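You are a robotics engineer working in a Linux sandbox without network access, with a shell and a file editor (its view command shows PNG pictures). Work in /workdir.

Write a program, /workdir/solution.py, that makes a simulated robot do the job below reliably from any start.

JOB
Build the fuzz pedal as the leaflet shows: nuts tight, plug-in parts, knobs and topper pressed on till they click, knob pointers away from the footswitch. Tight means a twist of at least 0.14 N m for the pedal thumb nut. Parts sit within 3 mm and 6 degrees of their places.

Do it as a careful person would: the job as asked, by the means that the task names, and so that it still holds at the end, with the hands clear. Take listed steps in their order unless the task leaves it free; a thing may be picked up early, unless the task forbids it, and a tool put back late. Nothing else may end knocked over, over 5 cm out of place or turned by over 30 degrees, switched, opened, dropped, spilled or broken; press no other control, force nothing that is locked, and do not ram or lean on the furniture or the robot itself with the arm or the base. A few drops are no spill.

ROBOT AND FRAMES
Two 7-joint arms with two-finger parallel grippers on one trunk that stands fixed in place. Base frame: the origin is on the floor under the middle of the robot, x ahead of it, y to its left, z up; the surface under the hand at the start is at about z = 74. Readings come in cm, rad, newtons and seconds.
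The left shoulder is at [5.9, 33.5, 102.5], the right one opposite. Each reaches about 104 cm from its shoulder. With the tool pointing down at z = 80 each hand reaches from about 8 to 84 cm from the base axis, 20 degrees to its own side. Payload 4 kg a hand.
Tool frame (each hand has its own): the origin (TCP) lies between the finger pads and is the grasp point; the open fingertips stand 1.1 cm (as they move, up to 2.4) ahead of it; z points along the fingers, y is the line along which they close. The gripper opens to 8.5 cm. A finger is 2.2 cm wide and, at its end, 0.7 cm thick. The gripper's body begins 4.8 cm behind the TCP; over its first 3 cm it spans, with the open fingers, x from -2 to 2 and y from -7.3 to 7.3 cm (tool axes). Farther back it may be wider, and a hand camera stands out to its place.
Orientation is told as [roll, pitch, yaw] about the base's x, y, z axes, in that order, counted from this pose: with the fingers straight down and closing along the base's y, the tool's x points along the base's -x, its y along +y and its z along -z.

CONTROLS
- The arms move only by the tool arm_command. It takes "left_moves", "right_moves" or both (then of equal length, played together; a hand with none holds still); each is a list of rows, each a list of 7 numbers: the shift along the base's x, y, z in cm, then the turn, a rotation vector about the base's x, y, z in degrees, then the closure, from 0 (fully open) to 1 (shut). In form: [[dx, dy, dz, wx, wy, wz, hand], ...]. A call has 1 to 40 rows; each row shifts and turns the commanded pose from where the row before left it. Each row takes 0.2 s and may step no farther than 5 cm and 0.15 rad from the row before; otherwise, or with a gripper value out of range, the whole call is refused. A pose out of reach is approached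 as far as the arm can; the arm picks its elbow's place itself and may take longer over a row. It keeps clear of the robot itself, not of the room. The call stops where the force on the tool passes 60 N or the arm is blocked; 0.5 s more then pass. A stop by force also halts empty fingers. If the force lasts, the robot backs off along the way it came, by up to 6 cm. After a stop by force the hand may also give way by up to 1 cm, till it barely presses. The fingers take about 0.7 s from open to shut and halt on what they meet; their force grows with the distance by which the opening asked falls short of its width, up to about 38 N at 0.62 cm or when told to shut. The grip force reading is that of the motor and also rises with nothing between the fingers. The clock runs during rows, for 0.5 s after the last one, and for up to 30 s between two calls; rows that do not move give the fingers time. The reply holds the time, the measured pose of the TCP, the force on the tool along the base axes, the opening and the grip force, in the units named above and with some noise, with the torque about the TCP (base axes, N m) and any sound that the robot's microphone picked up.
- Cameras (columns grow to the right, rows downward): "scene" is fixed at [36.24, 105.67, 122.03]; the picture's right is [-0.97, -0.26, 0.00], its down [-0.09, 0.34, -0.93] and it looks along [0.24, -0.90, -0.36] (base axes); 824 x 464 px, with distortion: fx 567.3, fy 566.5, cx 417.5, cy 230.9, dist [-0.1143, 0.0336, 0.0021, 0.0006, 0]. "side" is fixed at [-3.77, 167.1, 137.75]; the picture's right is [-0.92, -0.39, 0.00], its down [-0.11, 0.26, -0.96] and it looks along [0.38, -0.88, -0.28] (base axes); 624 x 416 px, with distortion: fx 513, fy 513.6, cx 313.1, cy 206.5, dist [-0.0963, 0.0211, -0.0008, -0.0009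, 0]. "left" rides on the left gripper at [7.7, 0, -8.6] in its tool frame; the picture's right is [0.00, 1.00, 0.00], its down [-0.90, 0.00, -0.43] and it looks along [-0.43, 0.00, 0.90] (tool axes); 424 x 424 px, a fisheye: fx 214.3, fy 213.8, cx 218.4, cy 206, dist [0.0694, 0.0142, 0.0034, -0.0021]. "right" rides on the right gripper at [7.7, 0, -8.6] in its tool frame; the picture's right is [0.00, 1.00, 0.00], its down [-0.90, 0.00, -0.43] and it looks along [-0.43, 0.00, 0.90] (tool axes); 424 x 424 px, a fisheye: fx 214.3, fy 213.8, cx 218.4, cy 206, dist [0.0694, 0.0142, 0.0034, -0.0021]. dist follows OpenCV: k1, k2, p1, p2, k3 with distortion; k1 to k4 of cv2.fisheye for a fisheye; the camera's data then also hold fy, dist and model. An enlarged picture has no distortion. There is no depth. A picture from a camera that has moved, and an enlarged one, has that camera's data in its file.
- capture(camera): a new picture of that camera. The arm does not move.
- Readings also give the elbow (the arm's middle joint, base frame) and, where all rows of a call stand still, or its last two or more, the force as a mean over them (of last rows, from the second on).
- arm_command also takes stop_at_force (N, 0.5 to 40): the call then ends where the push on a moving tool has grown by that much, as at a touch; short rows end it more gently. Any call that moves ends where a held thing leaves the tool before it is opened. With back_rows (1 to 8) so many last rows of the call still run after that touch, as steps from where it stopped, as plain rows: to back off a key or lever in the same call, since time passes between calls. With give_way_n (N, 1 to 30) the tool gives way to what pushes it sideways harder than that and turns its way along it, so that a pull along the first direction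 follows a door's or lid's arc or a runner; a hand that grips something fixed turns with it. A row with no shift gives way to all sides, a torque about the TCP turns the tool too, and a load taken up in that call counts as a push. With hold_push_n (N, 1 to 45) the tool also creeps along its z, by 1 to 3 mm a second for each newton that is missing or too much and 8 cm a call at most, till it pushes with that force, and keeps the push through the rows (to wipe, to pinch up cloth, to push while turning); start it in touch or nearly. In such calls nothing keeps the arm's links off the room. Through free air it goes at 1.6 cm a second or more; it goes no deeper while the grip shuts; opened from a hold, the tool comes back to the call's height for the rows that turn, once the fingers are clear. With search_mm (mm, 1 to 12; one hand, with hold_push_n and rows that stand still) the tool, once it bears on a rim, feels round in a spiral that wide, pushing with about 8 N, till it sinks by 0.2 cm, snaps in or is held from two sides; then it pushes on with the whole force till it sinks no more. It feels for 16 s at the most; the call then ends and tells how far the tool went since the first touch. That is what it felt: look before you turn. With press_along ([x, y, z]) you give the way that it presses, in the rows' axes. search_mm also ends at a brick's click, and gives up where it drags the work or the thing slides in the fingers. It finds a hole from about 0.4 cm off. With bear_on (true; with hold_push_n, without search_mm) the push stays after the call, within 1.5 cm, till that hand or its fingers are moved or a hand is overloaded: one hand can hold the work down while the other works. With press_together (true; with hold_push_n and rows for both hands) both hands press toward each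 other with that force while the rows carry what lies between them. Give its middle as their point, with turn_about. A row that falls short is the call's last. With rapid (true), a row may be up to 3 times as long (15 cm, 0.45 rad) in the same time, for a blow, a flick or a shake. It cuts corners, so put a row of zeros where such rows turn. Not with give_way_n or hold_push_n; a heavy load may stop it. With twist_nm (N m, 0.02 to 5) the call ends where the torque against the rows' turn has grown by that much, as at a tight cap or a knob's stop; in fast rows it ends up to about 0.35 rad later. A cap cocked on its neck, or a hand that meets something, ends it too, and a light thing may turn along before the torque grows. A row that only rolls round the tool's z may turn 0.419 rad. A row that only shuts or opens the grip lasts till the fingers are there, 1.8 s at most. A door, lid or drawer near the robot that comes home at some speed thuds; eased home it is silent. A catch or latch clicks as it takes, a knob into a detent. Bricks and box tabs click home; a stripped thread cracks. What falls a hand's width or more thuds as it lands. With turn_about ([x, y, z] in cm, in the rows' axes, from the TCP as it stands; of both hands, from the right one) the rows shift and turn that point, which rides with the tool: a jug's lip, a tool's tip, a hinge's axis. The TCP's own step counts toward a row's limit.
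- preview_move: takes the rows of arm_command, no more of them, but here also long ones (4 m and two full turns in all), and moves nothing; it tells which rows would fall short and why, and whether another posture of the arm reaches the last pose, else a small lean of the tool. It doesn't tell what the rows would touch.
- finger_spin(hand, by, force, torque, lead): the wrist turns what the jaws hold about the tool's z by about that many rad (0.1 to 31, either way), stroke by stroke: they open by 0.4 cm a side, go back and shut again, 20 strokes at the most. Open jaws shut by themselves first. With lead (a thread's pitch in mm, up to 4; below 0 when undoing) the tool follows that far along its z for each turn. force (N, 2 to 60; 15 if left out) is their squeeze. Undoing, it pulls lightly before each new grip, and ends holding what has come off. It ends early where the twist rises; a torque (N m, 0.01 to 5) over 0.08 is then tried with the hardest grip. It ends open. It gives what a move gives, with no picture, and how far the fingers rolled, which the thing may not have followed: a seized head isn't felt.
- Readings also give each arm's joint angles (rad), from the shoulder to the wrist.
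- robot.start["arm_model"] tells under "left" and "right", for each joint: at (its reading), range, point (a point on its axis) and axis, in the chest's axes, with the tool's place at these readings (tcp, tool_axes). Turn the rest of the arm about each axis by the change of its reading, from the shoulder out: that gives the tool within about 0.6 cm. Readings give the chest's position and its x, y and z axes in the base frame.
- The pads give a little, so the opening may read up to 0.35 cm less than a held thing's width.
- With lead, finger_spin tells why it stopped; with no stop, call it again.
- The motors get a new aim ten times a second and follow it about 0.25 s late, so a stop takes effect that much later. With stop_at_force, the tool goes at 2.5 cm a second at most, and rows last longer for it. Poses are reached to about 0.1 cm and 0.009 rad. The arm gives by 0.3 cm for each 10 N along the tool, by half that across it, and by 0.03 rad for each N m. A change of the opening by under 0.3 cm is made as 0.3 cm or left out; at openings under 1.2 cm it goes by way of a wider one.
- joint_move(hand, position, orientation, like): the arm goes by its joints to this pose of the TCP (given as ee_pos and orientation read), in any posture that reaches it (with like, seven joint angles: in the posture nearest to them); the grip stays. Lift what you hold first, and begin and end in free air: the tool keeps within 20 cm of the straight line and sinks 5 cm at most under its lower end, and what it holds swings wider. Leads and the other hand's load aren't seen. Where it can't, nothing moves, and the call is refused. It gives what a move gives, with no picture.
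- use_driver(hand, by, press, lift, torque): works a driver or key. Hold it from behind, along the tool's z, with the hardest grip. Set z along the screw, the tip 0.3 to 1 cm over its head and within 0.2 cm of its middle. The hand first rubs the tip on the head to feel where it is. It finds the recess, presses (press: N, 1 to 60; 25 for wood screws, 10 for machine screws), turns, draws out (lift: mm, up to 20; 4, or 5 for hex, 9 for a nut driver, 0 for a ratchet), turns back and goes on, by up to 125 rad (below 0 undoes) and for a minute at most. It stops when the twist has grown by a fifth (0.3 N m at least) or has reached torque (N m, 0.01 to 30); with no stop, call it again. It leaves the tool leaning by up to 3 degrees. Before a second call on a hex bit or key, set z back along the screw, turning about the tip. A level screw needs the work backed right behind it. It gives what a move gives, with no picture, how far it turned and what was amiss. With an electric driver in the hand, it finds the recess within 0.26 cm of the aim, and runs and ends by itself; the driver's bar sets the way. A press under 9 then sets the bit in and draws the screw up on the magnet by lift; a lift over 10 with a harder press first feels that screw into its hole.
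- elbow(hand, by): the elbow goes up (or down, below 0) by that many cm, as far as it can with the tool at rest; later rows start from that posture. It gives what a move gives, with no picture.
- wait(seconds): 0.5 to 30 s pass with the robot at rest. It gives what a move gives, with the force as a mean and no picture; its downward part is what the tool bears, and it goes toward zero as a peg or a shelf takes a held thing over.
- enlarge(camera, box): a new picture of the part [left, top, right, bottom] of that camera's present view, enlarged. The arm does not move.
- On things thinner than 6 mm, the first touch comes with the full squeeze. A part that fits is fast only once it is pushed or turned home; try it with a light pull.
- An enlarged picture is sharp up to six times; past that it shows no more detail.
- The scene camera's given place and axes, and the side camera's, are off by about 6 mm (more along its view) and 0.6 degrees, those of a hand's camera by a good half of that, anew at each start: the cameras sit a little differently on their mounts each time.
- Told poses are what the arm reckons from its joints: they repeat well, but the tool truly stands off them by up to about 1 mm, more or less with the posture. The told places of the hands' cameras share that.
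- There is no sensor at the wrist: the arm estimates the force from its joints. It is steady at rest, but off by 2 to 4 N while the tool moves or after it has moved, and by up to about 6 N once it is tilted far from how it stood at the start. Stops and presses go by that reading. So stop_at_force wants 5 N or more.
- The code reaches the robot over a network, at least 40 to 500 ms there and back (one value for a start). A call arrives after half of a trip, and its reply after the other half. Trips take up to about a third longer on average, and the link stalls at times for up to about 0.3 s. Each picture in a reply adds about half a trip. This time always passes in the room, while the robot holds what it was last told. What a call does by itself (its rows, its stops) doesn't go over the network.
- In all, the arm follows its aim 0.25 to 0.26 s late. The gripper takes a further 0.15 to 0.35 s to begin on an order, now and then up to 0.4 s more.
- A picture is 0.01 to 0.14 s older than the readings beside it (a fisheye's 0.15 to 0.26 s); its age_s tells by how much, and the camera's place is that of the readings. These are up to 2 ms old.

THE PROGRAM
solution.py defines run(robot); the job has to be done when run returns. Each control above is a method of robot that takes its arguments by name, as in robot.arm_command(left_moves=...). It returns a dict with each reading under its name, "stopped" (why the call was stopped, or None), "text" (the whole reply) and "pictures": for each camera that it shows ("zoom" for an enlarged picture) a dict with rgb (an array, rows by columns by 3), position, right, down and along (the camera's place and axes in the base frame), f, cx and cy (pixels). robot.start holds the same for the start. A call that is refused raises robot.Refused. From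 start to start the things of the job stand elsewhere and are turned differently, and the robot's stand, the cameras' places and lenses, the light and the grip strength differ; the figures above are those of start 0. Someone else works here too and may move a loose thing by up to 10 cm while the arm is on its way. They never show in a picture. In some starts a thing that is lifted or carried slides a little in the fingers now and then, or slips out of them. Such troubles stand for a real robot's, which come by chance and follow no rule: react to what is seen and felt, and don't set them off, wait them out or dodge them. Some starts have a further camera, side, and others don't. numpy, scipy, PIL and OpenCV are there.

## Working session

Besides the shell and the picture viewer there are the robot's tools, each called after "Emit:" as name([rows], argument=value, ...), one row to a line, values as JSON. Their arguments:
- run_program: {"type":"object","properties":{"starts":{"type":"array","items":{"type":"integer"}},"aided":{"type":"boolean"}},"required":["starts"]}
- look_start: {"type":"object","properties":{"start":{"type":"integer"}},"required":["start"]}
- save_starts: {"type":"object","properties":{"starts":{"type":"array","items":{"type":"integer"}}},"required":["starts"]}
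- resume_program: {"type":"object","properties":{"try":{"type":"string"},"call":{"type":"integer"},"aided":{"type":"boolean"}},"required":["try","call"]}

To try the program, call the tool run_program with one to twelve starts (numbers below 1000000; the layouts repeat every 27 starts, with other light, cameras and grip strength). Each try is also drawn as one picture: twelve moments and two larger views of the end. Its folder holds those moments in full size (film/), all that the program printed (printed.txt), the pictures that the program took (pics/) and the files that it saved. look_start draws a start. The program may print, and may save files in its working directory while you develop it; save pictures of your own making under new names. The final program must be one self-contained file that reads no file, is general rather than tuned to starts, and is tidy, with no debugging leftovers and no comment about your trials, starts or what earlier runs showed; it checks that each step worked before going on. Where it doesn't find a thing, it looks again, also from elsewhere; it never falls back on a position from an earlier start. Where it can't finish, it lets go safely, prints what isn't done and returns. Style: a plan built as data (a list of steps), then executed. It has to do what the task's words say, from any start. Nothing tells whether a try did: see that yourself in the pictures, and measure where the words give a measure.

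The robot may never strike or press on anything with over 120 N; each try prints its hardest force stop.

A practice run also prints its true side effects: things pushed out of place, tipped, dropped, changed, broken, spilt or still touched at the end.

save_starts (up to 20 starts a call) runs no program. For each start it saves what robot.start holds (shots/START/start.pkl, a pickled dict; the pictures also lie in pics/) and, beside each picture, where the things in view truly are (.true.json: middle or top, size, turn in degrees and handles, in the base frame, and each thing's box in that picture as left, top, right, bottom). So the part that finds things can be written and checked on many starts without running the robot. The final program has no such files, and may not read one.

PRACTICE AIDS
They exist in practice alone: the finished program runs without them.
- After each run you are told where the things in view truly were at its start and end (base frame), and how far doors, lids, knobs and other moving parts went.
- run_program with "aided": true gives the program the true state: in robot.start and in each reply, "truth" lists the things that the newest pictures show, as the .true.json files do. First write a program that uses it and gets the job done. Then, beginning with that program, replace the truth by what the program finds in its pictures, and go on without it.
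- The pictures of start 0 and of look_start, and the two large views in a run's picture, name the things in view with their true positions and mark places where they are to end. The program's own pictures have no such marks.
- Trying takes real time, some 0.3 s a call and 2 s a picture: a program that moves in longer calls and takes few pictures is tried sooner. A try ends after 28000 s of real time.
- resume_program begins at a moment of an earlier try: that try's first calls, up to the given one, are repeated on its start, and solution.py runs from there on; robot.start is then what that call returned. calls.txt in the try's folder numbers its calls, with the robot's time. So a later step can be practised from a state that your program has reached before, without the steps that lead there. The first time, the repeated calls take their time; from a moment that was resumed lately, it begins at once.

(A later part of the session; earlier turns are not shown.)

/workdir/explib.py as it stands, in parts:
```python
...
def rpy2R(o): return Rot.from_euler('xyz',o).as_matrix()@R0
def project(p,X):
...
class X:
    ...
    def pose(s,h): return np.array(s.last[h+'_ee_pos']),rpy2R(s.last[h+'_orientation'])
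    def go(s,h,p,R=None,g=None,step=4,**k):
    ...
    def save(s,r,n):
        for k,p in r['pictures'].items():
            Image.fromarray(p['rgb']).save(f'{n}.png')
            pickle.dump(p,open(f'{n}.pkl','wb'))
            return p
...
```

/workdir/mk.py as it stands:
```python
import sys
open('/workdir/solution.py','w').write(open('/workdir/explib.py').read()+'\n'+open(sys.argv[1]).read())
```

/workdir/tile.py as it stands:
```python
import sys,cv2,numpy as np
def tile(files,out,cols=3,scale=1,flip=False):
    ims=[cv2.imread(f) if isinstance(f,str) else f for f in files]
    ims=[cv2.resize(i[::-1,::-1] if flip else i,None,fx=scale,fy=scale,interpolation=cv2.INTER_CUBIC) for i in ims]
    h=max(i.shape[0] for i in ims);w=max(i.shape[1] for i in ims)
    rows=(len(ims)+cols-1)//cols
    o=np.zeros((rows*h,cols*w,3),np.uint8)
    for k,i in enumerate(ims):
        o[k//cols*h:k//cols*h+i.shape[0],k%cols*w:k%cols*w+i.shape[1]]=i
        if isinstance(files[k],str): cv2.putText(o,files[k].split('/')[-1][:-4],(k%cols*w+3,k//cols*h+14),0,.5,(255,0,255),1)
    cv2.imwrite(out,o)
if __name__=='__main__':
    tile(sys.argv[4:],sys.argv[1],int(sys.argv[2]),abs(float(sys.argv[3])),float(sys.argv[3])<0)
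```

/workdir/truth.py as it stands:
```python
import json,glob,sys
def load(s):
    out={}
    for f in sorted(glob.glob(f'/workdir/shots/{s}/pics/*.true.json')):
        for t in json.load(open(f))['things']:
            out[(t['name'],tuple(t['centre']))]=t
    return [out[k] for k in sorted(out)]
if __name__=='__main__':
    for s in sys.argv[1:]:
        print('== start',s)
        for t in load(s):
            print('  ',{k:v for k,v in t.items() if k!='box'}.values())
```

Emit:
run_program(starts=[0], aided=true)

```text
start 0: the program ran to its end; ended at 86 s after 75 calls; force stops 0; side effects: none; picture: runs/006_start0/film.png
truly, at the start (base frame, cm): pedal base middle [72.5, -2.5, 78.3], turned -90.0 degrees; board spacer middle [66.3, 46.9, 74.6], turned -177.0 degrees; board spacer middle [53.7, 34.3, 75.7], turned -49.0 degrees; board spacer middle [55.1, 27.9, 75.7], turned 88.0 degrees; board spacer middle [51.0, 14.1, 74.6], turned -90.0 degrees; fuzz circuit board middle [74.0, 14.5, 78.3], turned -90.0 degrees; block battery middle [59.7, -29.0, 75.9], turned -149.0 degrees; pedal wall frame middle [73.5, -20.0, 77.1], turned -90.0 degrees; pedal face plate middle [74.0, 30.5, 77.3], turned -90.0 degrees; germanium transistor middle [52.9, 7.0, 75.6], turned 87.0 degrees; germanium transistor middle [52.1, -11.1, 74.5], turned 64.0 degrees; clipping module middle [55.2, -6.5, 75.7], turned 18.0 degrees; pedal thumb nut middle [61.2, 8.9, 75.7], turned 140.0 degrees; pedal thumb nut middle [60.0, -15.0, 75.7], turned -41.0 degrees; pedal thumb nut middle [57.8, -0.7, 75.7], turned 170.0 degrees; pedal thumb nut middle [53.4, -1.9, 75.7], turned 151.0 degrees
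truly, at the end (base frame, cm): pedal base middle [72.5, -2.5, 78.3], turned -90.0 degrees; board spacer middle [66.3, 46.9, 74.6], turned -177.0 degrees; board spacer middle [53.7, 34.3, 75.7], turned -49.0 degrees; board spacer middle [55.1, 27.9, 75.7], turned 88.0 degrees; board spacer middle [51.0, 14.1, 74.6], turned -90.0 degrees; fuzz circuit board middle [74.0, 14.5, 78.3], turned -90.0 degrees; block battery middle [59.7, -29.0, 75.9], turned -149.0 degrees; pedal wall frame middle [73.5, -20.0, 77.1], turned -90.0 degrees; pedal face plate middle [74.0, 30.5, 77.3], turned -90.0 degrees; germanium transistor middle [52.9, 7.0, 75.6], turned 87.0 degrees; germanium transistor middle [52.1, -11.1, 74.5], turned 64.0 degrees; clipping module middle [55.2, -6.5, 75.7], turned 18.0 degrees; pedal thumb nut middle [61.2, 8.9, 75.7], turned 140.0 degrees; pedal thumb nut middle [60.0, -15.0, 75.7], turned -41.0 degrees; pedal thumb nut middle [57.8, -0.7, 75.7], turned 170.0 degrees; pedal thumb nut middle [53.4, -1.9, 75.7], turned 151.0 degrees
short sp1b [ 0.01796994 -0.44190694  0.04694488]
short nutb [-0.07203006 -0.32190694 -0.02305512]
short boardB [-0.46276243 -4.12111634  1.26163036]
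short faceB [-0.67276243 -5.51111634  1.52163036]
short modb [-0.31203006 -0.15809306 -0.07305512]
short bar2b [-0.01203006  0.38190694  0.03694488]
short batb [-0.00203006  0.63190694  0.04694488]
short tealb [0.02796994 0.50190694 0.01694488]
short redb [0.00796994 1.32190694 0.22694488]
short topb [0.00796994 1.50190694 0.09694488]
short baseB [-1.04276243  3.23111634  1.00163036]
short frameB [-0.54276243  4.31111634  1.21163036]
```

```bash
cd /workdir; d=runs/006_start0; python3 tile.py pics/a.png 4 -1 $d/{sp1a,sp2a,nuta,nutb,tr1a,tr1b,tr2a,tr2b,moda,modb,bata,batb}.png;  python3 tile.py pics/b.png 4 -1 $d/{bar1a,bar1b,bar2a,bar2b,teala,tealb,reda,redb,topa,topb,baseA,baseB}.png; python3 tile.py pics/c.png 4 -1 $d/{b_fsa,b_bata,b_moda,b_tra,b_pota,boardA,boardB,faceA,faceB,frameA,frameB}.png
```

```text
(no output)
```

View /workdir/pics/a.png

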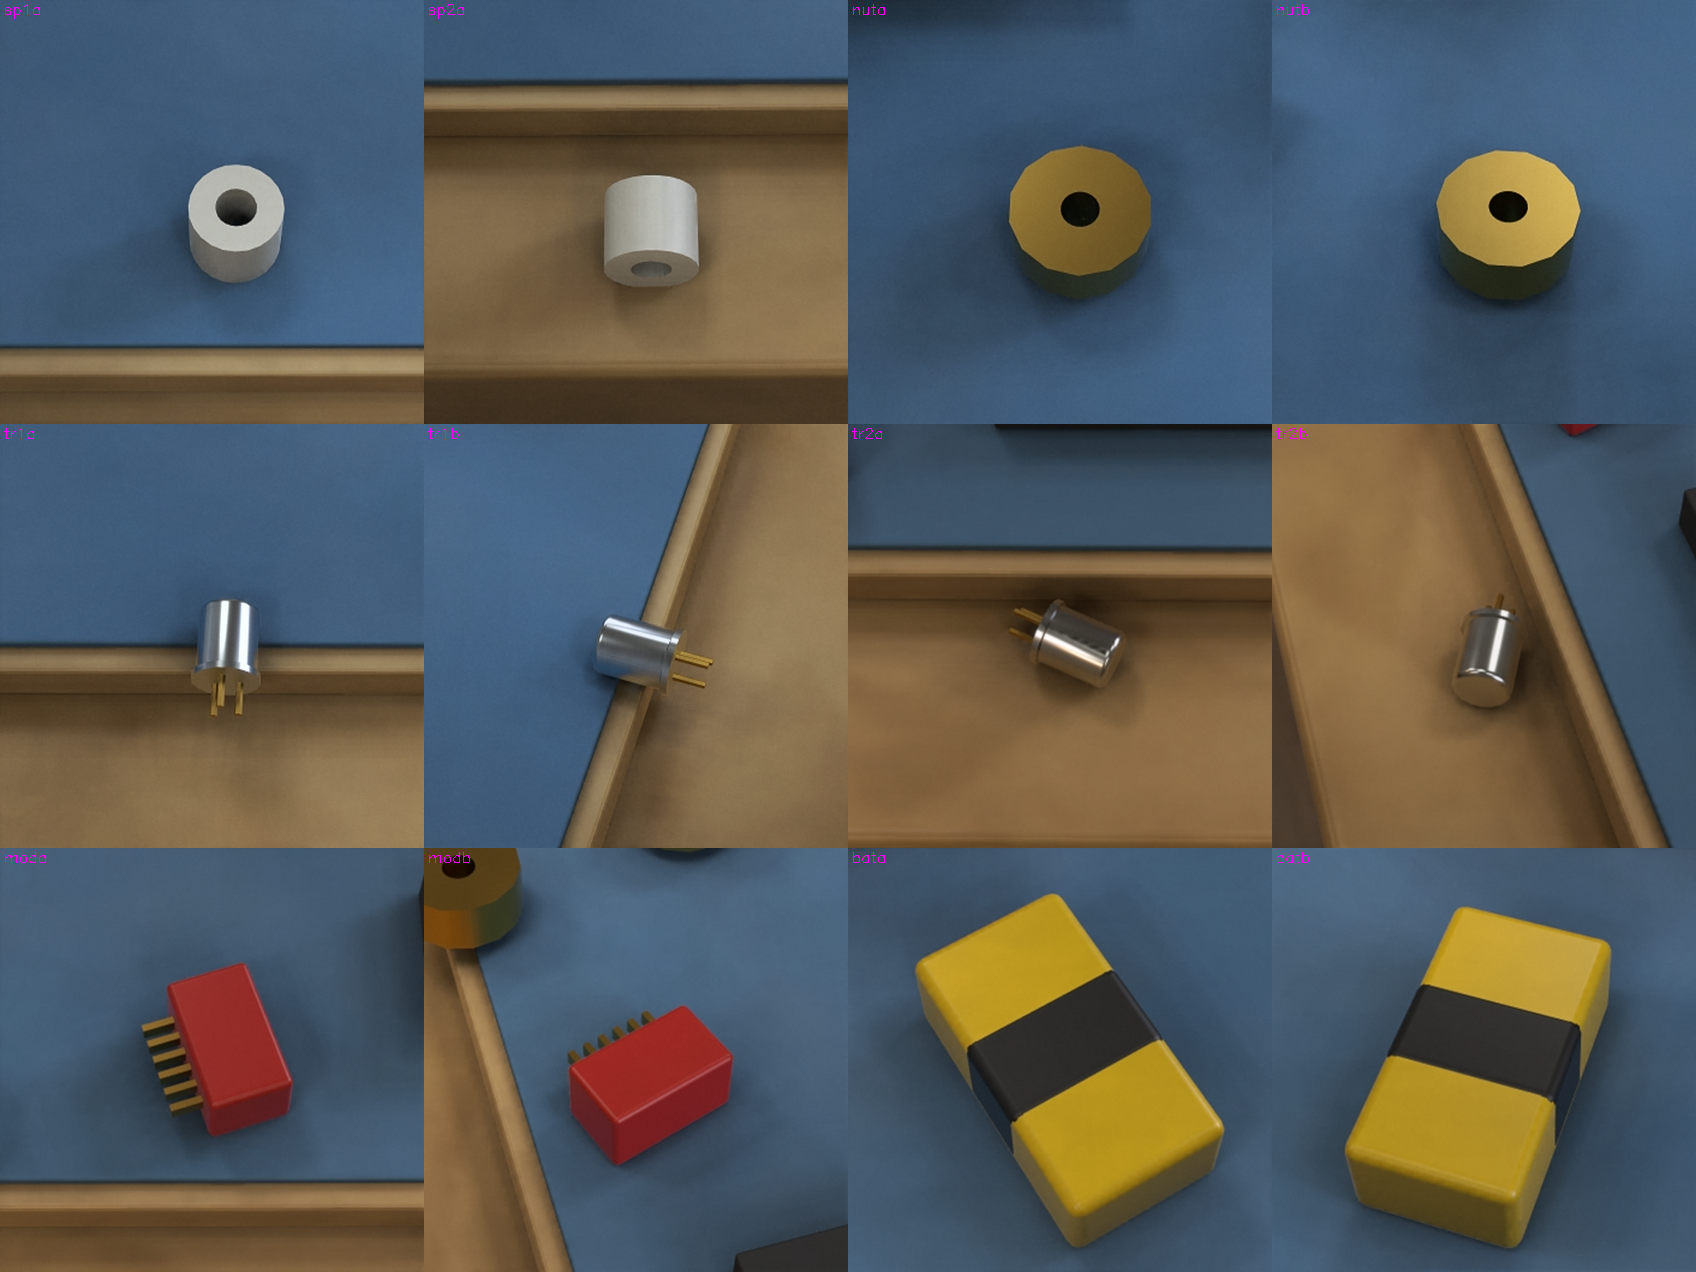

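View /workdir/pics/b.png

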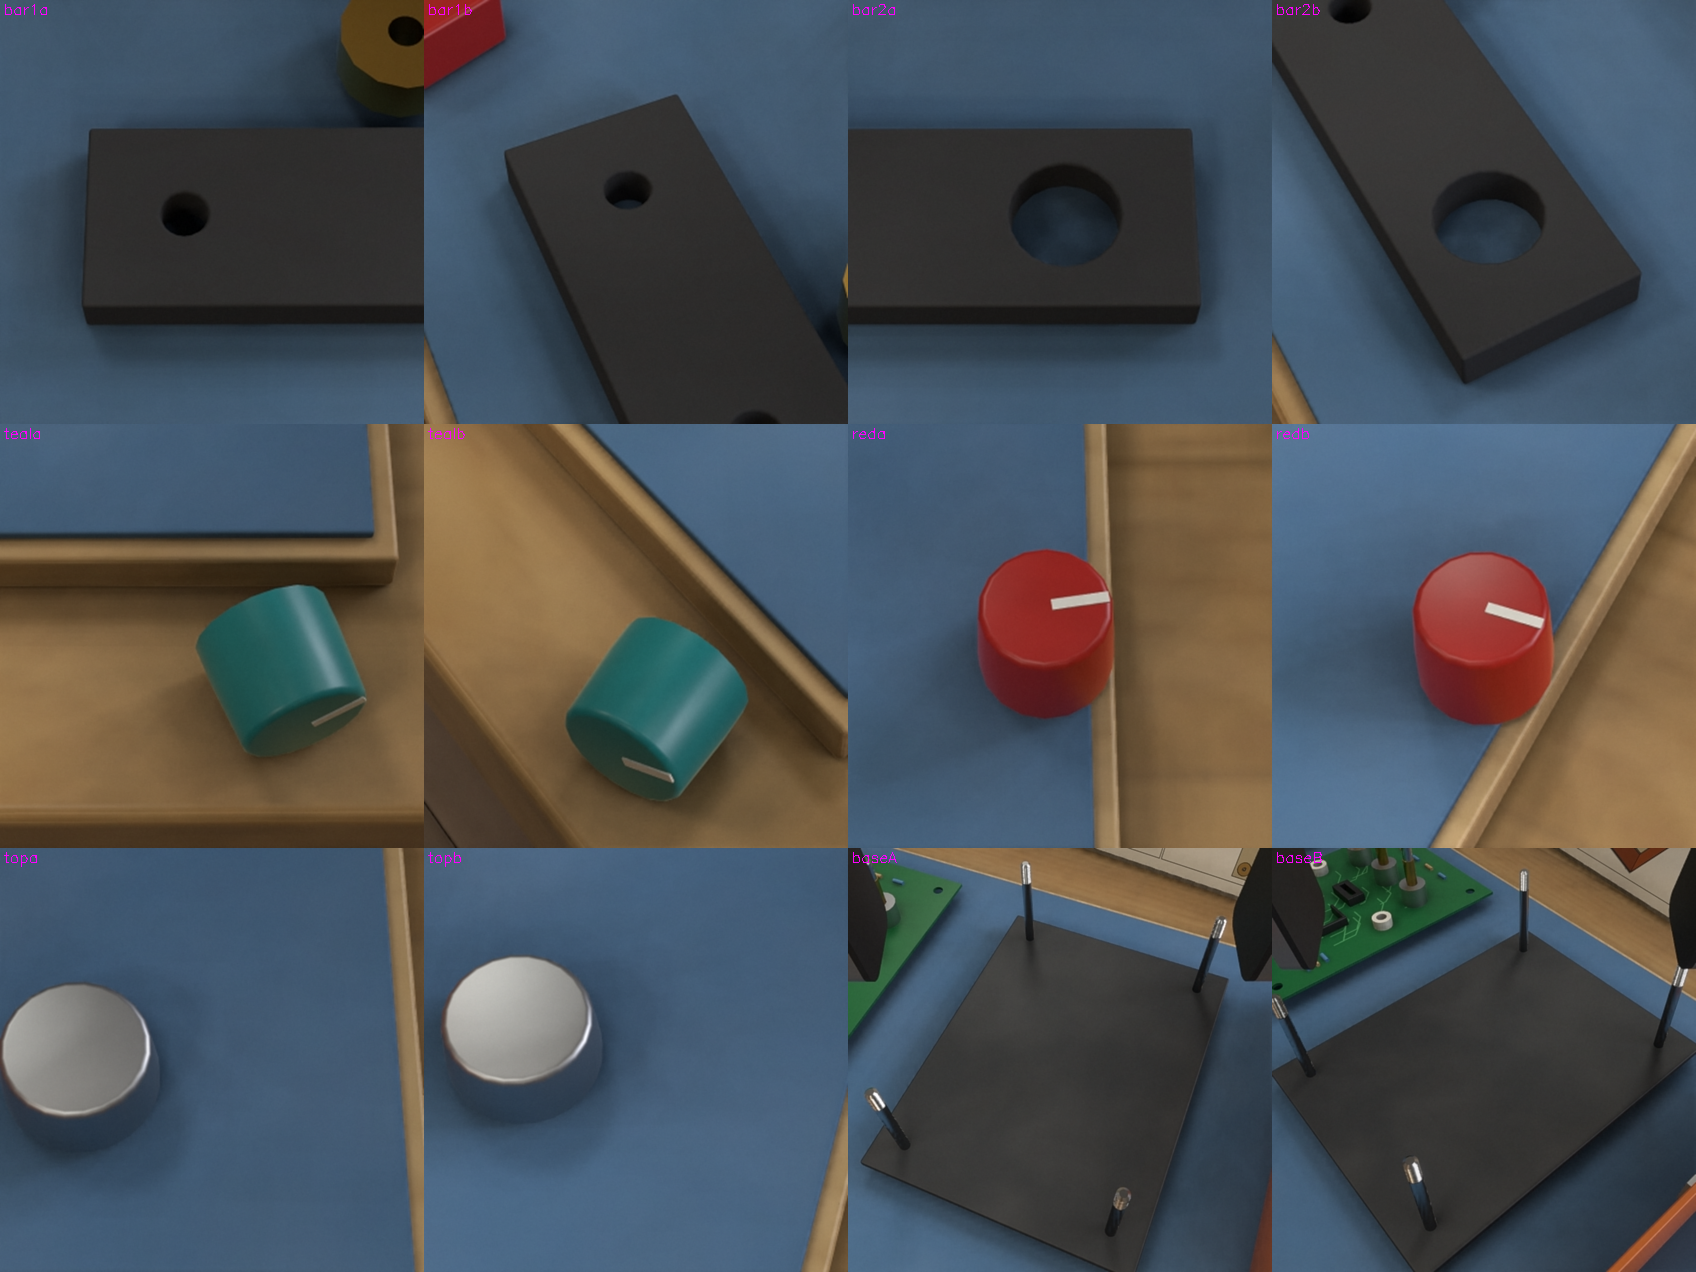

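View /workdir/pics/c.png

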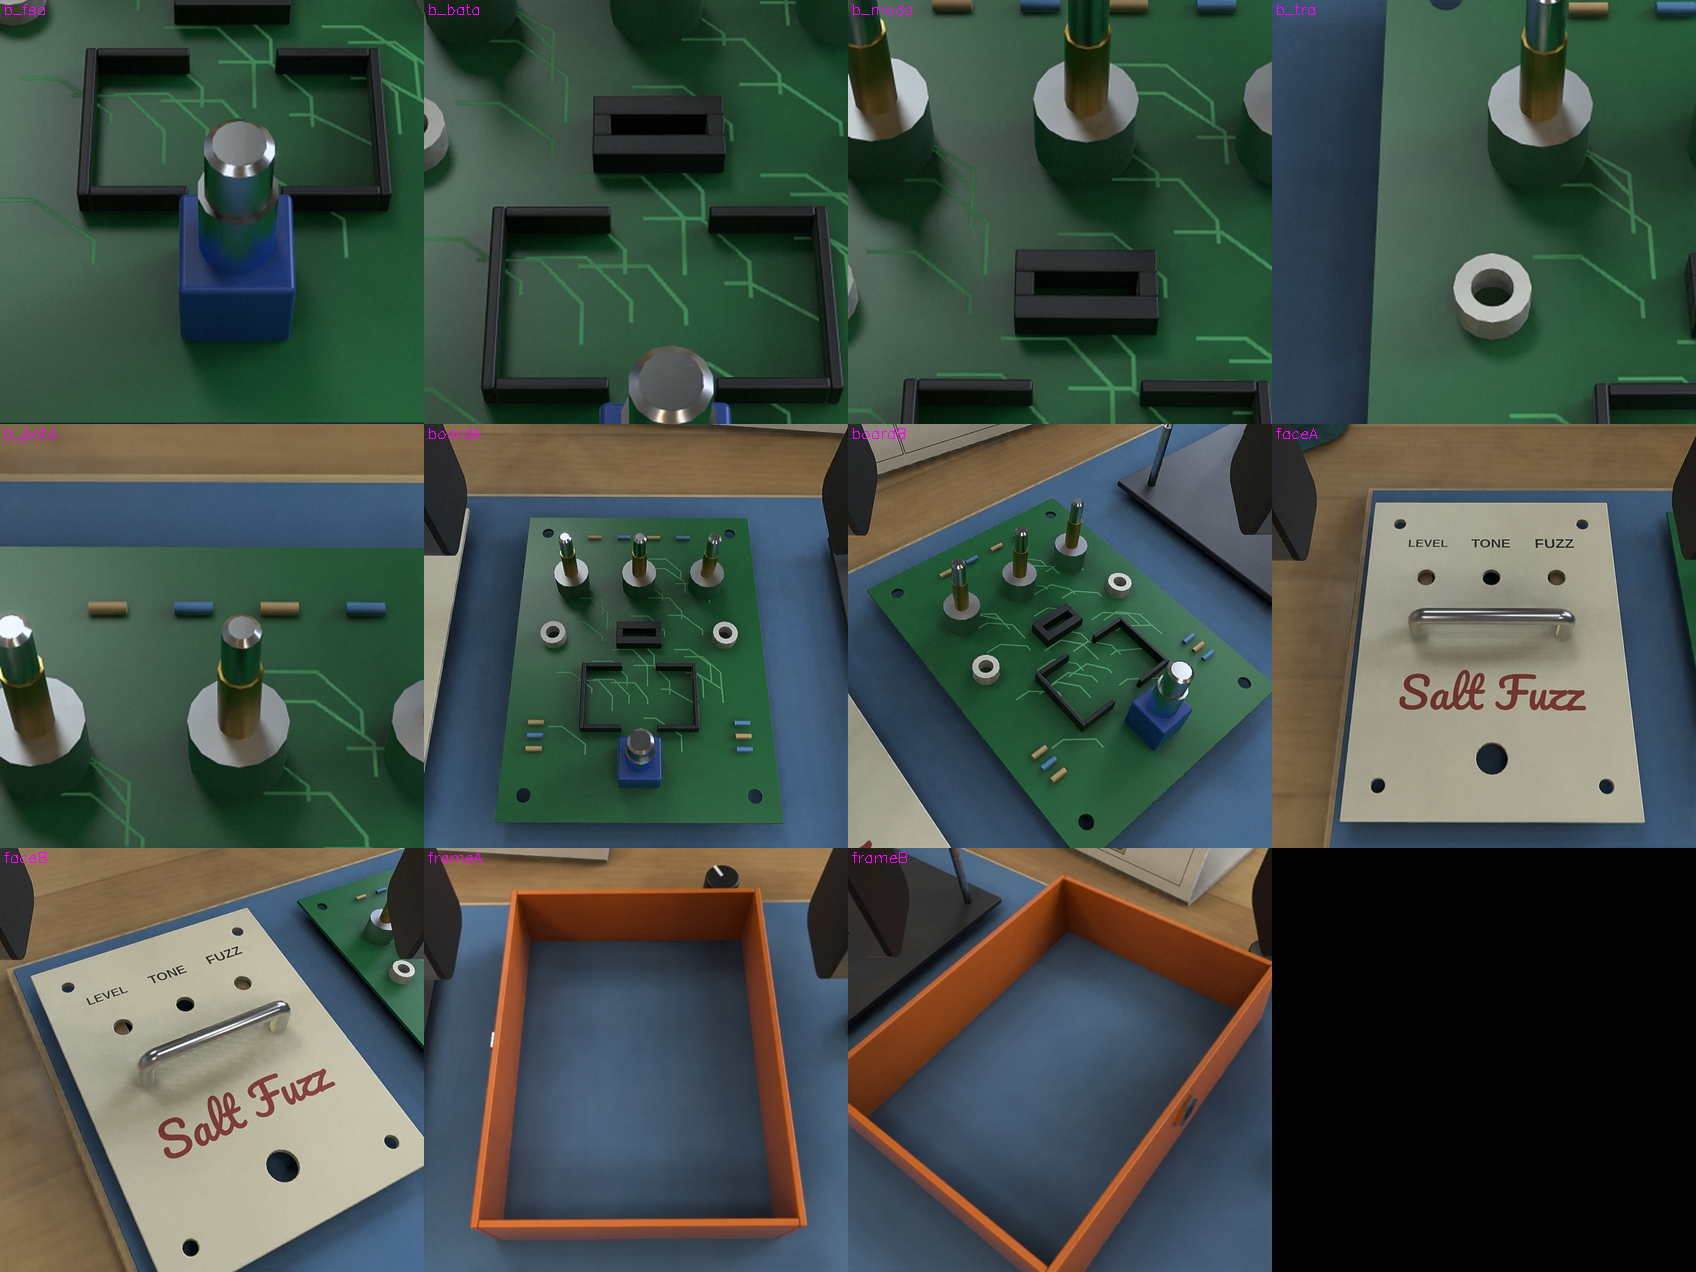

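```bash
cd /workdir
cat > e4.py <<'E'
def run(robot):
    x=X(robot)
    def q(h,n=''):
        r=x.last;print(n,r['t'],r[h+'_ee_pos'],r[h+'_orientation'],r[h+'_joint angles'],r[h+'_elbow'],r[h+'_opening'],r[h+'_force'])
    Y=lambda a,p=0:Rot.from_euler('z',a).as_matrix()@rpy2R([0,p,0])
    h='left'
    x.go(h,[62,20,90],Y(0));q(h)
    for g in [0,.2,.4,.6,.7,.8,.9,1]:
        x.g[h]=g;x.last=robot.arm_command(left_moves=[[0,0,0,0,0,0,g]]);q(h,g)
        if g in(0,.4,.8,1): x.save(robot.enlarge(camera=h,box=[120,150,316,346]),f'fing{g}')
        if g in(.8,1): x.save(robot.enlarge(camera=h,box=[183,220,253,290]),f'fingz{g}')
    x.g[h]=0
    for k,a in enumerate([0,.8,1.6,2.4,3.2,4.0,4.8,5.6]):
        x.go(h,[72,14.5,91],Y(a));q(h,a)
        x.go(h,[72,14.5,91],Y(a));q(h,a)
        x.save(robot.enlarge(camera=h,box=[118,80,318,280]),f'cal{k}')
    x.go(h,[72,14.5,91],Y(3.2))
    for k,(p,a,t) in enumerate([([76,14.5,88],2.9,.43),([80,14.5,86],2.9,.7),([60,14.5,90],2.9,1.0),([60,-5,90],2.6,.6),([60,14.5,90],1.6,1.0),([60,30,90],3.1,0)]):
        x.go(h,p,Y(a,t));q(h,'t');x.go(h,p,Y(a,t));q(h,'t')
        if k<2:x.save(robot.enlarge(camera=h,box=[118,80,318,280]),f'cal{k+8}')
        if k in(2,4):x.save(robot.enlarge(camera='scene',box=[380,100,660,320]),f'grip{k}')
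    print(robot.preview_move(left_moves=[[30,0,0,0,0,0,0]]))
    print(robot.preview_move(left_moves=[[3,0,0,0,0,0,0]]))
    print(x.last.keys())
E
python3 mk.py e4.py
```

```text
(no output)
```

Emit:
run_program(starts=[0])

```text
start 0: the program ran to its end; ended at 57 s after 58 calls; force stops 0; side effects: none; picture: runs/007_start0/film.png
truly, at the start (base frame, cm): pedal base middle [72.5, -2.5, 78.3], turned -90.0 degrees; board spacer middle [66.3, 46.9, 74.6], turned -177.0 degrees; board spacer middle [53.7, 34.3, 75.7], turned -49.0 degrees; board spacer middle [55.1, 27.9, 75.7], turned 88.0 degrees; board spacer middle [51.0, 14.1, 74.6], turned -90.0 degrees; fuzz circuit board middle [74.0, 14.5, 78.3], turned -90.0 degrees; block battery middle [59.7, -29.0, 75.9], turned -149.0 degrees; pedal wall frame middle [73.5, -20.0, 77.1], turned -90.0 degrees; pedal face plate middle [74.0, 30.5, 77.3], turned -90.0 degrees; germanium transistor middle [52.9, 7.0, 75.6], turned 87.0 degrees; germanium transistor middle [52.1, -11.1, 74.5], turned 64.0 degrees; clipping module middle [55.2, -6.5, 75.7], turned 18.0 degrees; pedal thumb nut middle [61.2, 8.9, 75.7], turned 140.0 degrees; pedal thumb nut middle [60.0, -15.0, 75.7], turned -41.0 degrees; pedal thumb nut middle [57.8, -0.7, 75.7], turned 170.0 degrees; pedal thumb nut middle [53.4, -1.9, 75.7], turned 151.0 degrees
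truly, at the end (base frame, cm): pedal base middle [72.5, -2.5, 78.3], turned -90.0 degrees; board spacer middle [66.3, 46.9, 74.6], turned -177.0 degrees; board spacer middle [53.7, 34.3, 75.7], turned -49.0 degrees; board spacer middle [55.1, 27.9, 75.7], turned 88.0 degrees; board spacer middle [51.0, 14.1, 74.6], turned -90.0 degrees; fuzz circuit board middle [74.0, 14.5, 78.3], turned -90.0 degrees; block battery middle [59.7, -29.0, 75.9], turned -149.0 degrees; pedal wall frame middle [73.5, -20.0, 77.1], turned -90.0 degrees; pedal face plate middle [74.0, 30.5, 77.3], turned -90.0 degrees; germanium transistor middle [52.9, 7.0, 75.6], turned 87.0 degrees; germanium transistor middle [52.1, -11.1, 74.5], turned 64.0 degrees; clipping module middle [55.2, -6.5, 75.7], turned 18.0 degrees; pedal thumb nut middle [61.2, 8.9, 75.7], turned 140.0 degrees; pedal thumb nut middle [60.0, -15.0, 75.7], turned -41.0 degrees; pedal thumb nut middle [57.8, -0.7, 75.7], turned 170.0 degrees; pedal thumb nut middle [53.4, -1.9, 75.7], turned 151.0 degrees
7, 1.0, 2.5]
t 41.0 [76.02, 14.56, 88.0] [0.002, 0.427, 2.904] [0.229, 0.848, -0.059, 1.192, 0.082, 0.675, -0.073] [36.81, 26.42, 130.3] 8.53 [0.5, 0.9, 2.3]
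t 42.2 [80.02, 14.49, 86.03] [-0.005, 0.702, 2.894] [0.23, 0.867, -0.024, 1.393, 0.106, 0.18, -0.093] [37.37, 26.19, 129.71] 8.53 [0.5, 1.3, 3.5]
t 43.0 [79.99, 14.49, 86.01] [-0.007, 0.702, 2.894] [0.232, 0.867, -0.023, 1.395, 0.106, 0.178, -0.093] [37.3, 26.12, 129.7] 8.53 [0.7, 1.4, 3.7]
t 45.6 [59.99, 14.34, 89.89] [0.01, 0.998, 2.908] [0.525, 0.602, 0.168, 2.304, -0.096, -0.747, -0.091] [26.99, 21.49, 137.09] 8.53 [0.9, -0.3, 5.6]
t 47.1 [60.0, 14.58, 90.1] [0.004, 1.005, 2.901] [0.522, 0.6, 0.169, 2.311, -0.093, -0.759, -0.089] [26.91, 21.59, 137.19] 8.53 [0.6, -0.7, 5.6]
t 49.0 [59.97, -4.98, 89.97] [-0.01, 0.595, 2.597] [0.754, 0.639, 0.176, 1.656, -0.145, 0.264, 0.026] [24.7, 16.2, 136.18] 8.53 [-0.1, 0.6, 3.6]
t 49.8 [59.98, -5.02, 90.0] [0.007, 0.599, 2.606] [0.73, 0.637, 0.148, 1.66, -0.154, 0.257, 0.038] [25.09, 16.7, 136.3] 8.53 [0.7, 0.9, 4.0]
t 52.1 [60.06, 14.55, 90.04] [0.0, 1.007, 1.6] [-0.71, 1.288, -1.248, 1.487, 0.188, 0.824, 1.436] [35.89, 60.01, 114.82] 8.53 [-1.2, -0.7, 5.1]
t 52.9 [59.97, 14.5, 90.03] [-0.009, 0.993, 1.592] [-0.709, 1.276, -1.241, 1.494, 0.19, 0.815, 1.433] [35.81, 59.81, 115.31] 8.53 [-1.1, -0.3, 4.1]
t 56.3 [59.99, 29.89, 90.04] [0.005, 0.003, 3.102] [-0.098, 0.688, -0.265, 1.375, 0.183, 1.098, -0.154] [32.4, 36.09, 135.11] 8.53 [0.2, 0.9, 0.7]
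t 57.1 [59.92, 30.04, 89.92] [-0.005, 0.002, 3.1] [-0.093, 0.689, -0.26, 1.377, 0.19, 1.098, -0.157] [32.49, 36.0, 135.0] 8.53 [-0.3, 1.3, 0.8]
{'stopped': None, 'text': 'left hand would fall short: row 1 (row 1: joint 4 at its end (1 is at the shoulder); short by 12.7 cm and 0.0 rad; no clear posture reaches the last pose from here)', 'left hand would fall short': 'row 1 (row 1: joint 4 at its end (1 is at the shoulder); short by 12.7 cm and 0.0 rad; no clear posture reaches the last pose from here)', 'pictures': {}}
{'stopped': None, 'text': 'every row is in reach', 'every row is in reach': '', 'pictures': {}}
dict_keys(['stopped', 'text', 't', 'left_ee_pos', 'left_orientation', 'left_force', 'left_torque', 'left_opening', 'left_gripper_force', 'left_joint angles', 'left_elbow', 'right_ee_pos', 'right_orientation', 'right_force', 'right_torque', 'right_opening', 'right_gripper_force', 'right_joint angles', 'right_elbow', "left joints allow a turn about the tool's z of", 'chest position', 'chest axes', 'pictures'])
```

```bash
cd /workdir; d=runs/007_start0; head -26 $d/printed.txt; python3 tile.py pics/a.png 4 1 $d/fing*.png $d/cal{0,2,4,8,9}.png;  python3 tile.py pics/b.png 2 1 $d/grip*.png
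```

```text
 2.5 [62.04, 20.05, 90.13] [0.0, 0.0, -0.002] [-0.014, 0.803, -0.487, 1.211, 0.368, 1.213, 2.672] [36.11, 34.0, 131.9] 8.53 [-1.3, 1.1, 1.8]
0 4.0 [62.02, 20.04, 90.01] [0.0, 0.002, -0.002] [-0.014, 0.805, -0.487, 1.213, 0.368, 1.21, 2.67] [36.11, 34.0, 131.9] 8.53 [-1.3, 1.1, 1.9]
0.2 5.3 [62.01, 20.04, 90.0] [0.0, 0.002, -0.002] [-0.014, 0.805, -0.487, 1.213, 0.368, 1.21, 2.67] [36.11, 34.0, 131.9] 6.84 [-1.3, 1.1, 1.8]
0.4 6.7 [62.01, 20.04, 90.0] [0.0, 0.002, -0.002] [-0.014, 0.805, -0.487, 1.213, 0.368, 1.21, 2.67] [36.11, 34.0, 131.9] 5.12 [-1.2, 1.1, 1.9]
0.6 8.1 [62.01, 20.04, 90.0] [0.0, 0.002, -0.002] [-0.014, 0.805, -0.487, 1.213, 0.368, 1.21, 2.67] [36.11, 34.0, 131.9] 3.43 [-1.2, 1.1, 1.8]
0.7 9.2 [62.01, 20.04, 90.0] [0.0, 0.002, -0.002] [-0.014, 0.805, -0.487, 1.213, 0.368, 1.21, 2.67] [36.11, 34.0, 131.9] 2.52 [-1.2, 1.1, 1.9]
0.8 10.2 [62.01, 20.04, 90.0] [0.0, 0.002, -0.002] [-0.014, 0.805, -0.487, 1.213, 0.368, 1.21, 2.67] [36.11, 34.0, 131.9] 1.72 [-1.3, 1.1, 1.9]
0.9 11.7 [62.01, 20.04, 90.0] [0.0, 0.002, -0.002] [-0.014, 0.805, -0.487, 1.213, 0.368, 1.21, 2.67] [36.11, 34.0, 131.9] 0.83 [-1.2, 1.1, 1.9]
1 12.8 [62.01, 20.04, 90.0] [0.0, 0.002, -0.002] [-0.014, 0.805, -0.487, 1.213, 0.368, 1.21, 2.67] [36.11, 34.0, 131.9] 0.0 [-1.2, 1.0, 1.9]
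0 14.5 [72.0, 14.47, 90.99] [0.002, 0.002, 0.0] [0.183, 1.115, -0.442, 0.482, 0.396, 1.588, 2.759] [43.09, 26.7, 121.28] 8.53 [-0.8, 0.6, 1.8]
0 15.3 [72.0, 14.46, 90.99] [0.002, -0.002, 0.0] [0.182, 1.11, -0.443, 0.492, 0.396, 1.58, 2.758] [43.1, 26.8, 121.41] 8.53 [-0.4, 0.6, 1.9]
0.8 17.4 [72.0, 14.58, 91.02] [0.0, -0.003, 0.803] [0.199, 1.098, -0.335, 0.499, 0.3, 1.567, 1.981] [42.68, 26.09, 121.8] 8.53 [-0.4, 1.0, 1.1]
0.8 18.1 [72.04, 14.48, 91.01] [0.0, -0.002, 0.801] [0.202, 1.101, -0.335, 0.492, 0.3, 1.571, 1.983] [42.79, 26.12, 121.7] 8.53 [-0.3, 1.0, 0.7]
1.6 20.1 [71.99, 14.45, 90.99] [-0.003, 0.002, 1.599] [0.222, 1.086, -0.227, 0.511, 0.201, 1.553, 1.211] [42.4, 25.4, 122.3] 8.53 [-1.2, 0.4, 0.8]
1.6 20.9 [72.0, 14.49, 90.99] [-0.003, 0.002, 1.597] [0.222, 1.084, -0.227, 0.511, 0.201, 1.552, 1.213] [42.32, 25.41, 122.3] 8.53 [-1.2, 0.4, 0.8]
2.4 22.9 [71.97, 14.54, 91.02] [-0.002, 0.0, 2.404] [0.246, 1.082, -0.113, 0.506, 0.101, 1.557, 0.436] [42.1, 24.5, 122.31] 8.53 [-1.1, 1.3, 0.8]
2.4 23.6 [71.96, 14.52, 91.03] [-0.002, 0.0, 2.404] [0.246, 1.082, -0.113, 0.504, 0.101, 1.557, 0.438] [42.1, 24.5, 122.31] 8.53 [-1.2, 1.4, 0.9]
3.2 25.6 [72.05, 14.53, 90.94] [0.005, 0.0, -3.086] [0.267, 1.079, -0.005, 0.506, 0.0, 1.553, -0.326] [41.91, 23.71, 122.3] 8.53 [0.8, 0.2, 0.7]
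3.2 26.3 [72.04, 14.5, 90.97] [0.005, 0.0, -3.089] [0.267, 1.079, -0.007, 0.506, 0.0, 1.555, -0.323] [41.9, 23.7, 122.4] 8.53 [1.0, 0.3, 0.5]
4.0 28.3 [72.01, 14.41, 91.07] [0.002, -0.002, -2.279] [0.295, 1.079, 0.106, 0.503, -0.096, 1.562, -1.107] [41.69, 22.7, 122.29] 8.53 [-0.5, -0.7, 1.4]
4.0 29.0 [71.96, 14.52, 90.97] [-0.007, 0.004, -2.283] [0.298, 1.082, 0.11, 0.497, -0.091, 1.569, -1.105] [41.69, 22.61, 122.18] 8.53 [0.0, -0.7, 1.7]
4.8 31.0 [72.03, 14.55, 91.03] [0.0, 0.0, -1.487] [0.318, 1.079, 0.216, 0.506, -0.19, 1.566, -1.869] [41.4, 21.9, 122.19] 8.53 [-0.5, -0.2, 1.2]
4.8 31.7 [72.03, 14.54, 91.03] [0.0, 0.0, -1.487] [0.318, 1.079, 0.216, 0.508, -0.19, 1.566, -1.869] [41.41, 21.9, 122.28] 8.53 [-0.5, -0.3, 1.2]
5.6 33.7 [71.9, 14.36, 90.98] [0.002, 0.0, -0.675] [0.349, 1.077, 0.328, 0.524, -0.286, 1.564, -2.655] [41.11, 20.8, 122.32] 8.53 [0.6, 0.7, 0.8]
5.6 34.4 [72.01, 14.56, 90.97] [0.002, 0.0, -0.684] [0.344, 1.08, 0.326, 0.515, -0.286, 1.569, -2.642] [41.21, 21.0, 122.1] 8.53 [0.7, 0.4, 1.0]
t 40.2 [76.03, 14.43, 87.97] [0.002, 0.427, 2.903] [0.232, 0.85, -0.058, 1.189, 0.082, 0.677, -0.075] [36.9, 26.31, 130.29] 8.53 [0.7, 1.0, 2.5]
```

View /workdir/pics/a.png

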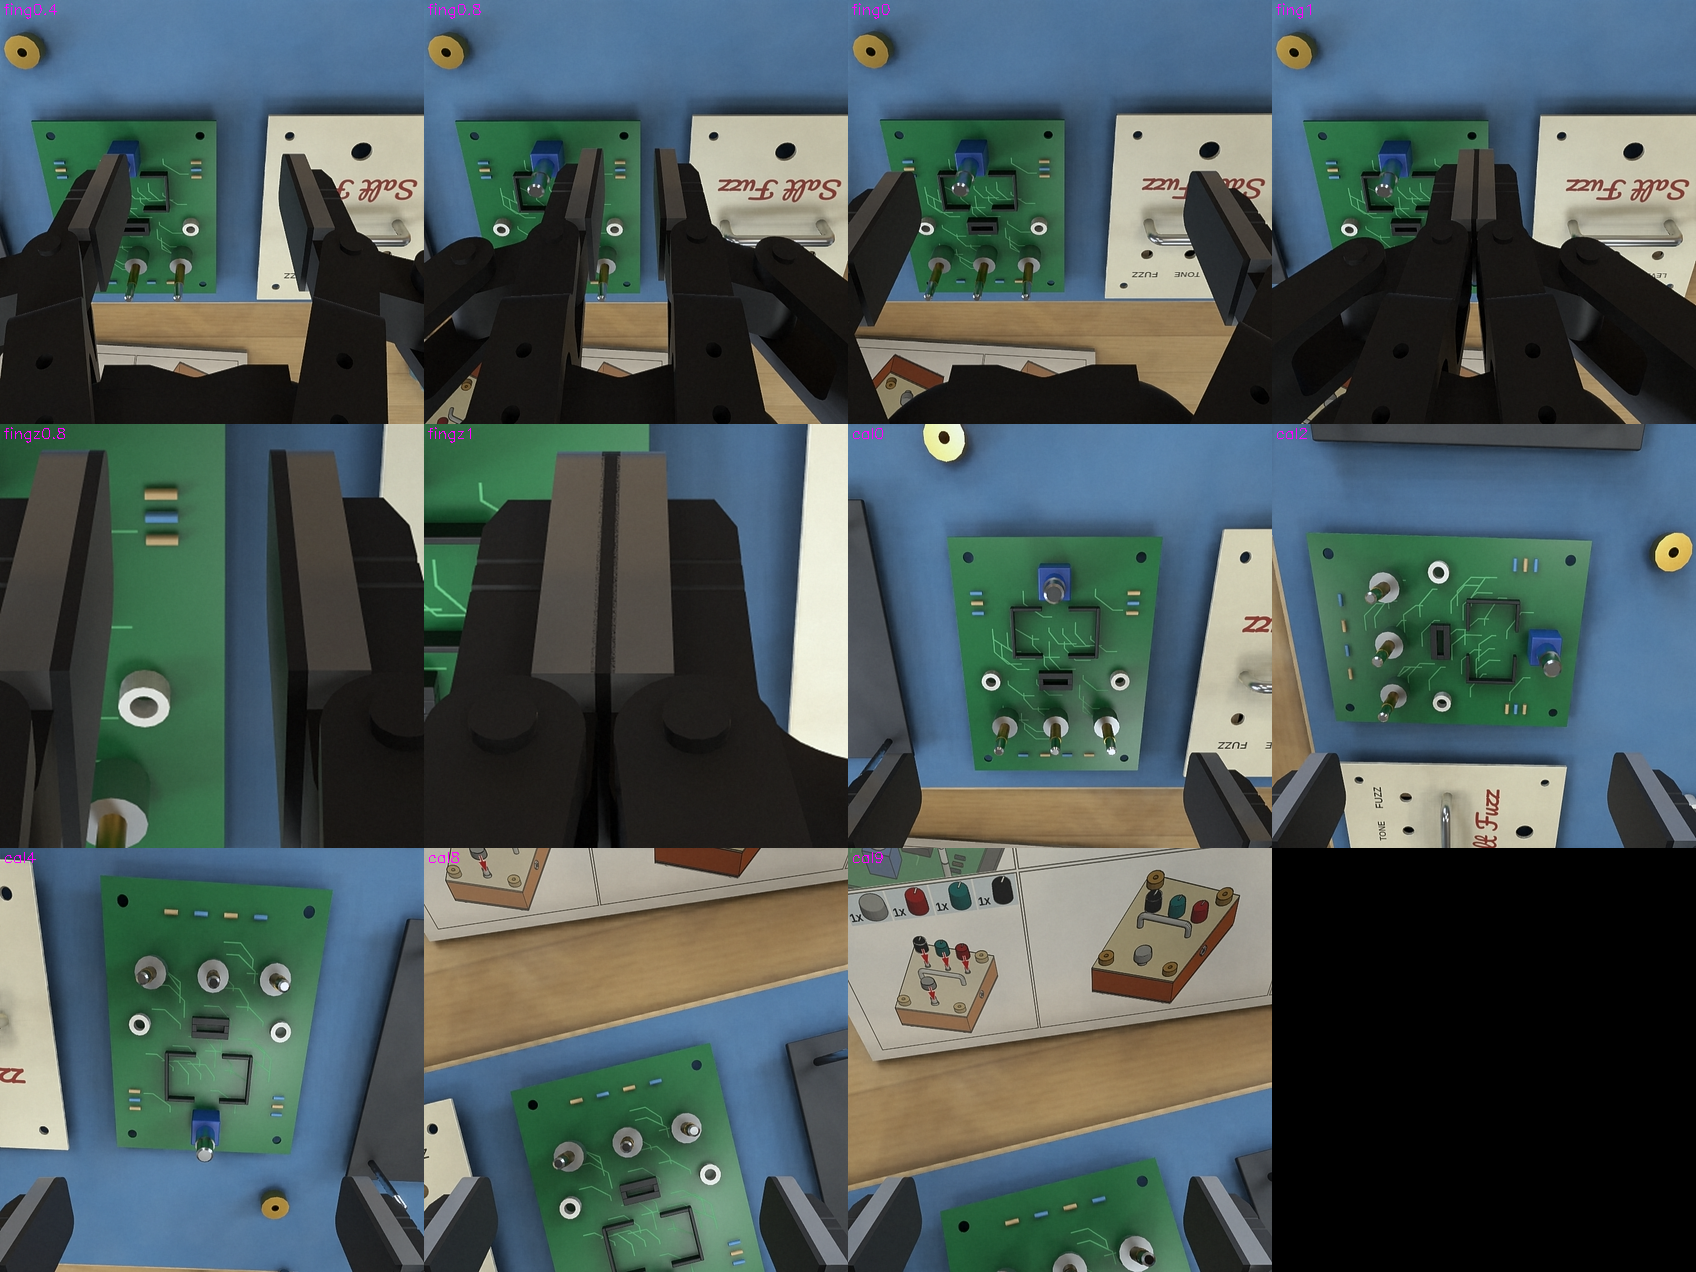

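View /workdir/pics/b.png

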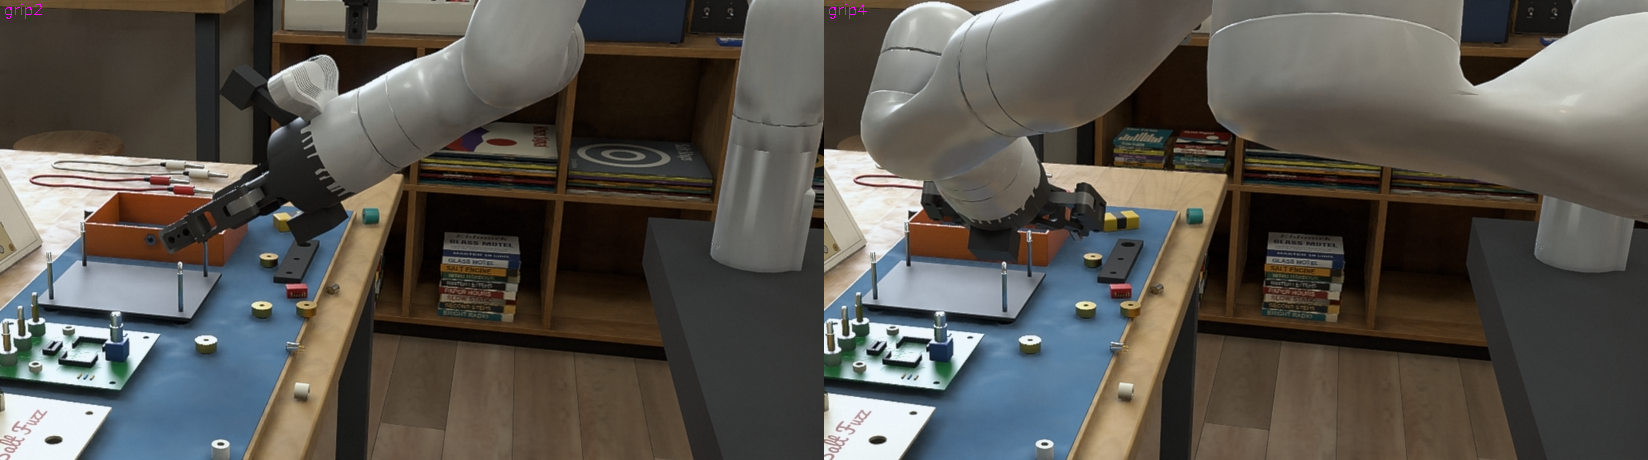

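```bash
cd /workdir; cat > e5.py <<'E'
def run(robot):
    x=X(robot)
    Y=lambda a,p=0:Rot.from_euler('z',a).as_matrix()@rpy2R([0,p,0])
    h='left'
    full=robot.start['pictures']['scene']
    def shot(n):
        x.last=robot.arm_command(left_moves=[[0,0,0,0,0,0,x.g[h]]]*2)
        p,R=x.pose(h);pickle.dump((p,R,x.last['left_opening']),open(n+'_pose.pkl','wb'))
        u,v=project(full,p-R[:,2]*8)[0]
        x.save(robot.enlarge(camera='scene',box=[u-180,v-100,u+180,v+100]),n)
    x.go(h,[50,35,100],Y(0.2),g=.8);shot('g0')
    x.go(h,[50,35,100],Y(0.2+np.pi/2),g=.8);shot('g1')
    x.g[h]=0;shot('g2')
    x.g[h]=1;shot('g3')
E
python3 mk.py e5.py
```

```text
(no output)
```

Emit:
run_program(starts=[0], aided=true)

```text
start 0: the program ran to its end; ended at 12 s after 10 calls; force stops 0; side effects: none; picture: runs/008_start0/film.png
truly, at the start (base frame, cm): pedal base middle [72.5, -2.5, 78.3], turned -90.0 degrees; board spacer middle [66.3, 46.9, 74.6], turned -177.0 degrees; board spacer middle [53.7, 34.3, 75.7], turned -49.0 degrees; board spacer middle [55.1, 27.9, 75.7], turned 88.0 degrees; board spacer middle [51.0, 14.1, 74.6], turned -90.0 degrees; fuzz circuit board middle [74.0, 14.5, 78.3], turned -90.0 degrees; block battery middle [59.7, -29.0, 75.9], turned -149.0 degrees; pedal wall frame middle [73.5, -20.0, 77.1], turned -90.0 degrees; pedal face plate middle [74.0, 30.5, 77.3], turned -90.0 degrees; germanium transistor middle [52.9, 7.0, 75.6], turned 87.0 degrees; germanium transistor middle [52.1, -11.1, 74.5], turned 64.0 degrees; clipping module middle [55.2, -6.5, 75.7], turned 18.0 degrees; pedal thumb nut middle [61.2, 8.9, 75.7], turned 140.0 degrees; pedal thumb nut middle [60.0, -15.0, 75.7], turned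 -41.0 degrees; pedal thumb nut middle [57.8, -0.7, 75.7], turned 170.0 degrees; pedal thumb nut middle [53.4, -1.9, 75.7], turned 151.0 degrees
truly, at the end (base frame, cm): pedal base middle [72.5, -2.5, 78.3], turned -90.0 degrees; board spacer middle [66.3, 46.9, 74.6], turned -177.0 degrees; board spacer middle [53.7, 34.3, 75.7], turned -49.0 degrees; board spacer middle [55.1, 27.9, 75.7], turned 88.0 degrees; board spacer middle [51.0, 14.1, 74.6], turned -90.0 degrees; fuzz circuit board middle [74.0, 14.5, 78.3], turned -90.0 degrees; block battery middle [59.7, -29.0, 75.9], turned -149.0 degrees; pedal wall frame middle [73.5, -20.0, 77.1], turned -90.0 degrees; pedal face plate middle [74.0, 30.5, 77.3], turned -90.0 degrees; germanium transistor middle [52.9, 7.0, 75.6], turned 87.0 degrees; germanium transistor middle [52.1, -11.1, 74.5], turned 64.0 degrees; clipping module middle [55.2, -6.5, 75.7], turned 18.0 degrees; pedal thumb nut middle [61.2, 8.9, 75.7], turned 140.0 degrees; pedal thumb nut middle [60.0, -15.0, 75.7], turned -41.0 degrees; pedal thumb nut middle [57.8, -0.7, 75.7], turned 170.0 degrees; pedal thumb nut middle [53.4, -1.9, 75.7], turned 151.0 degrees
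```

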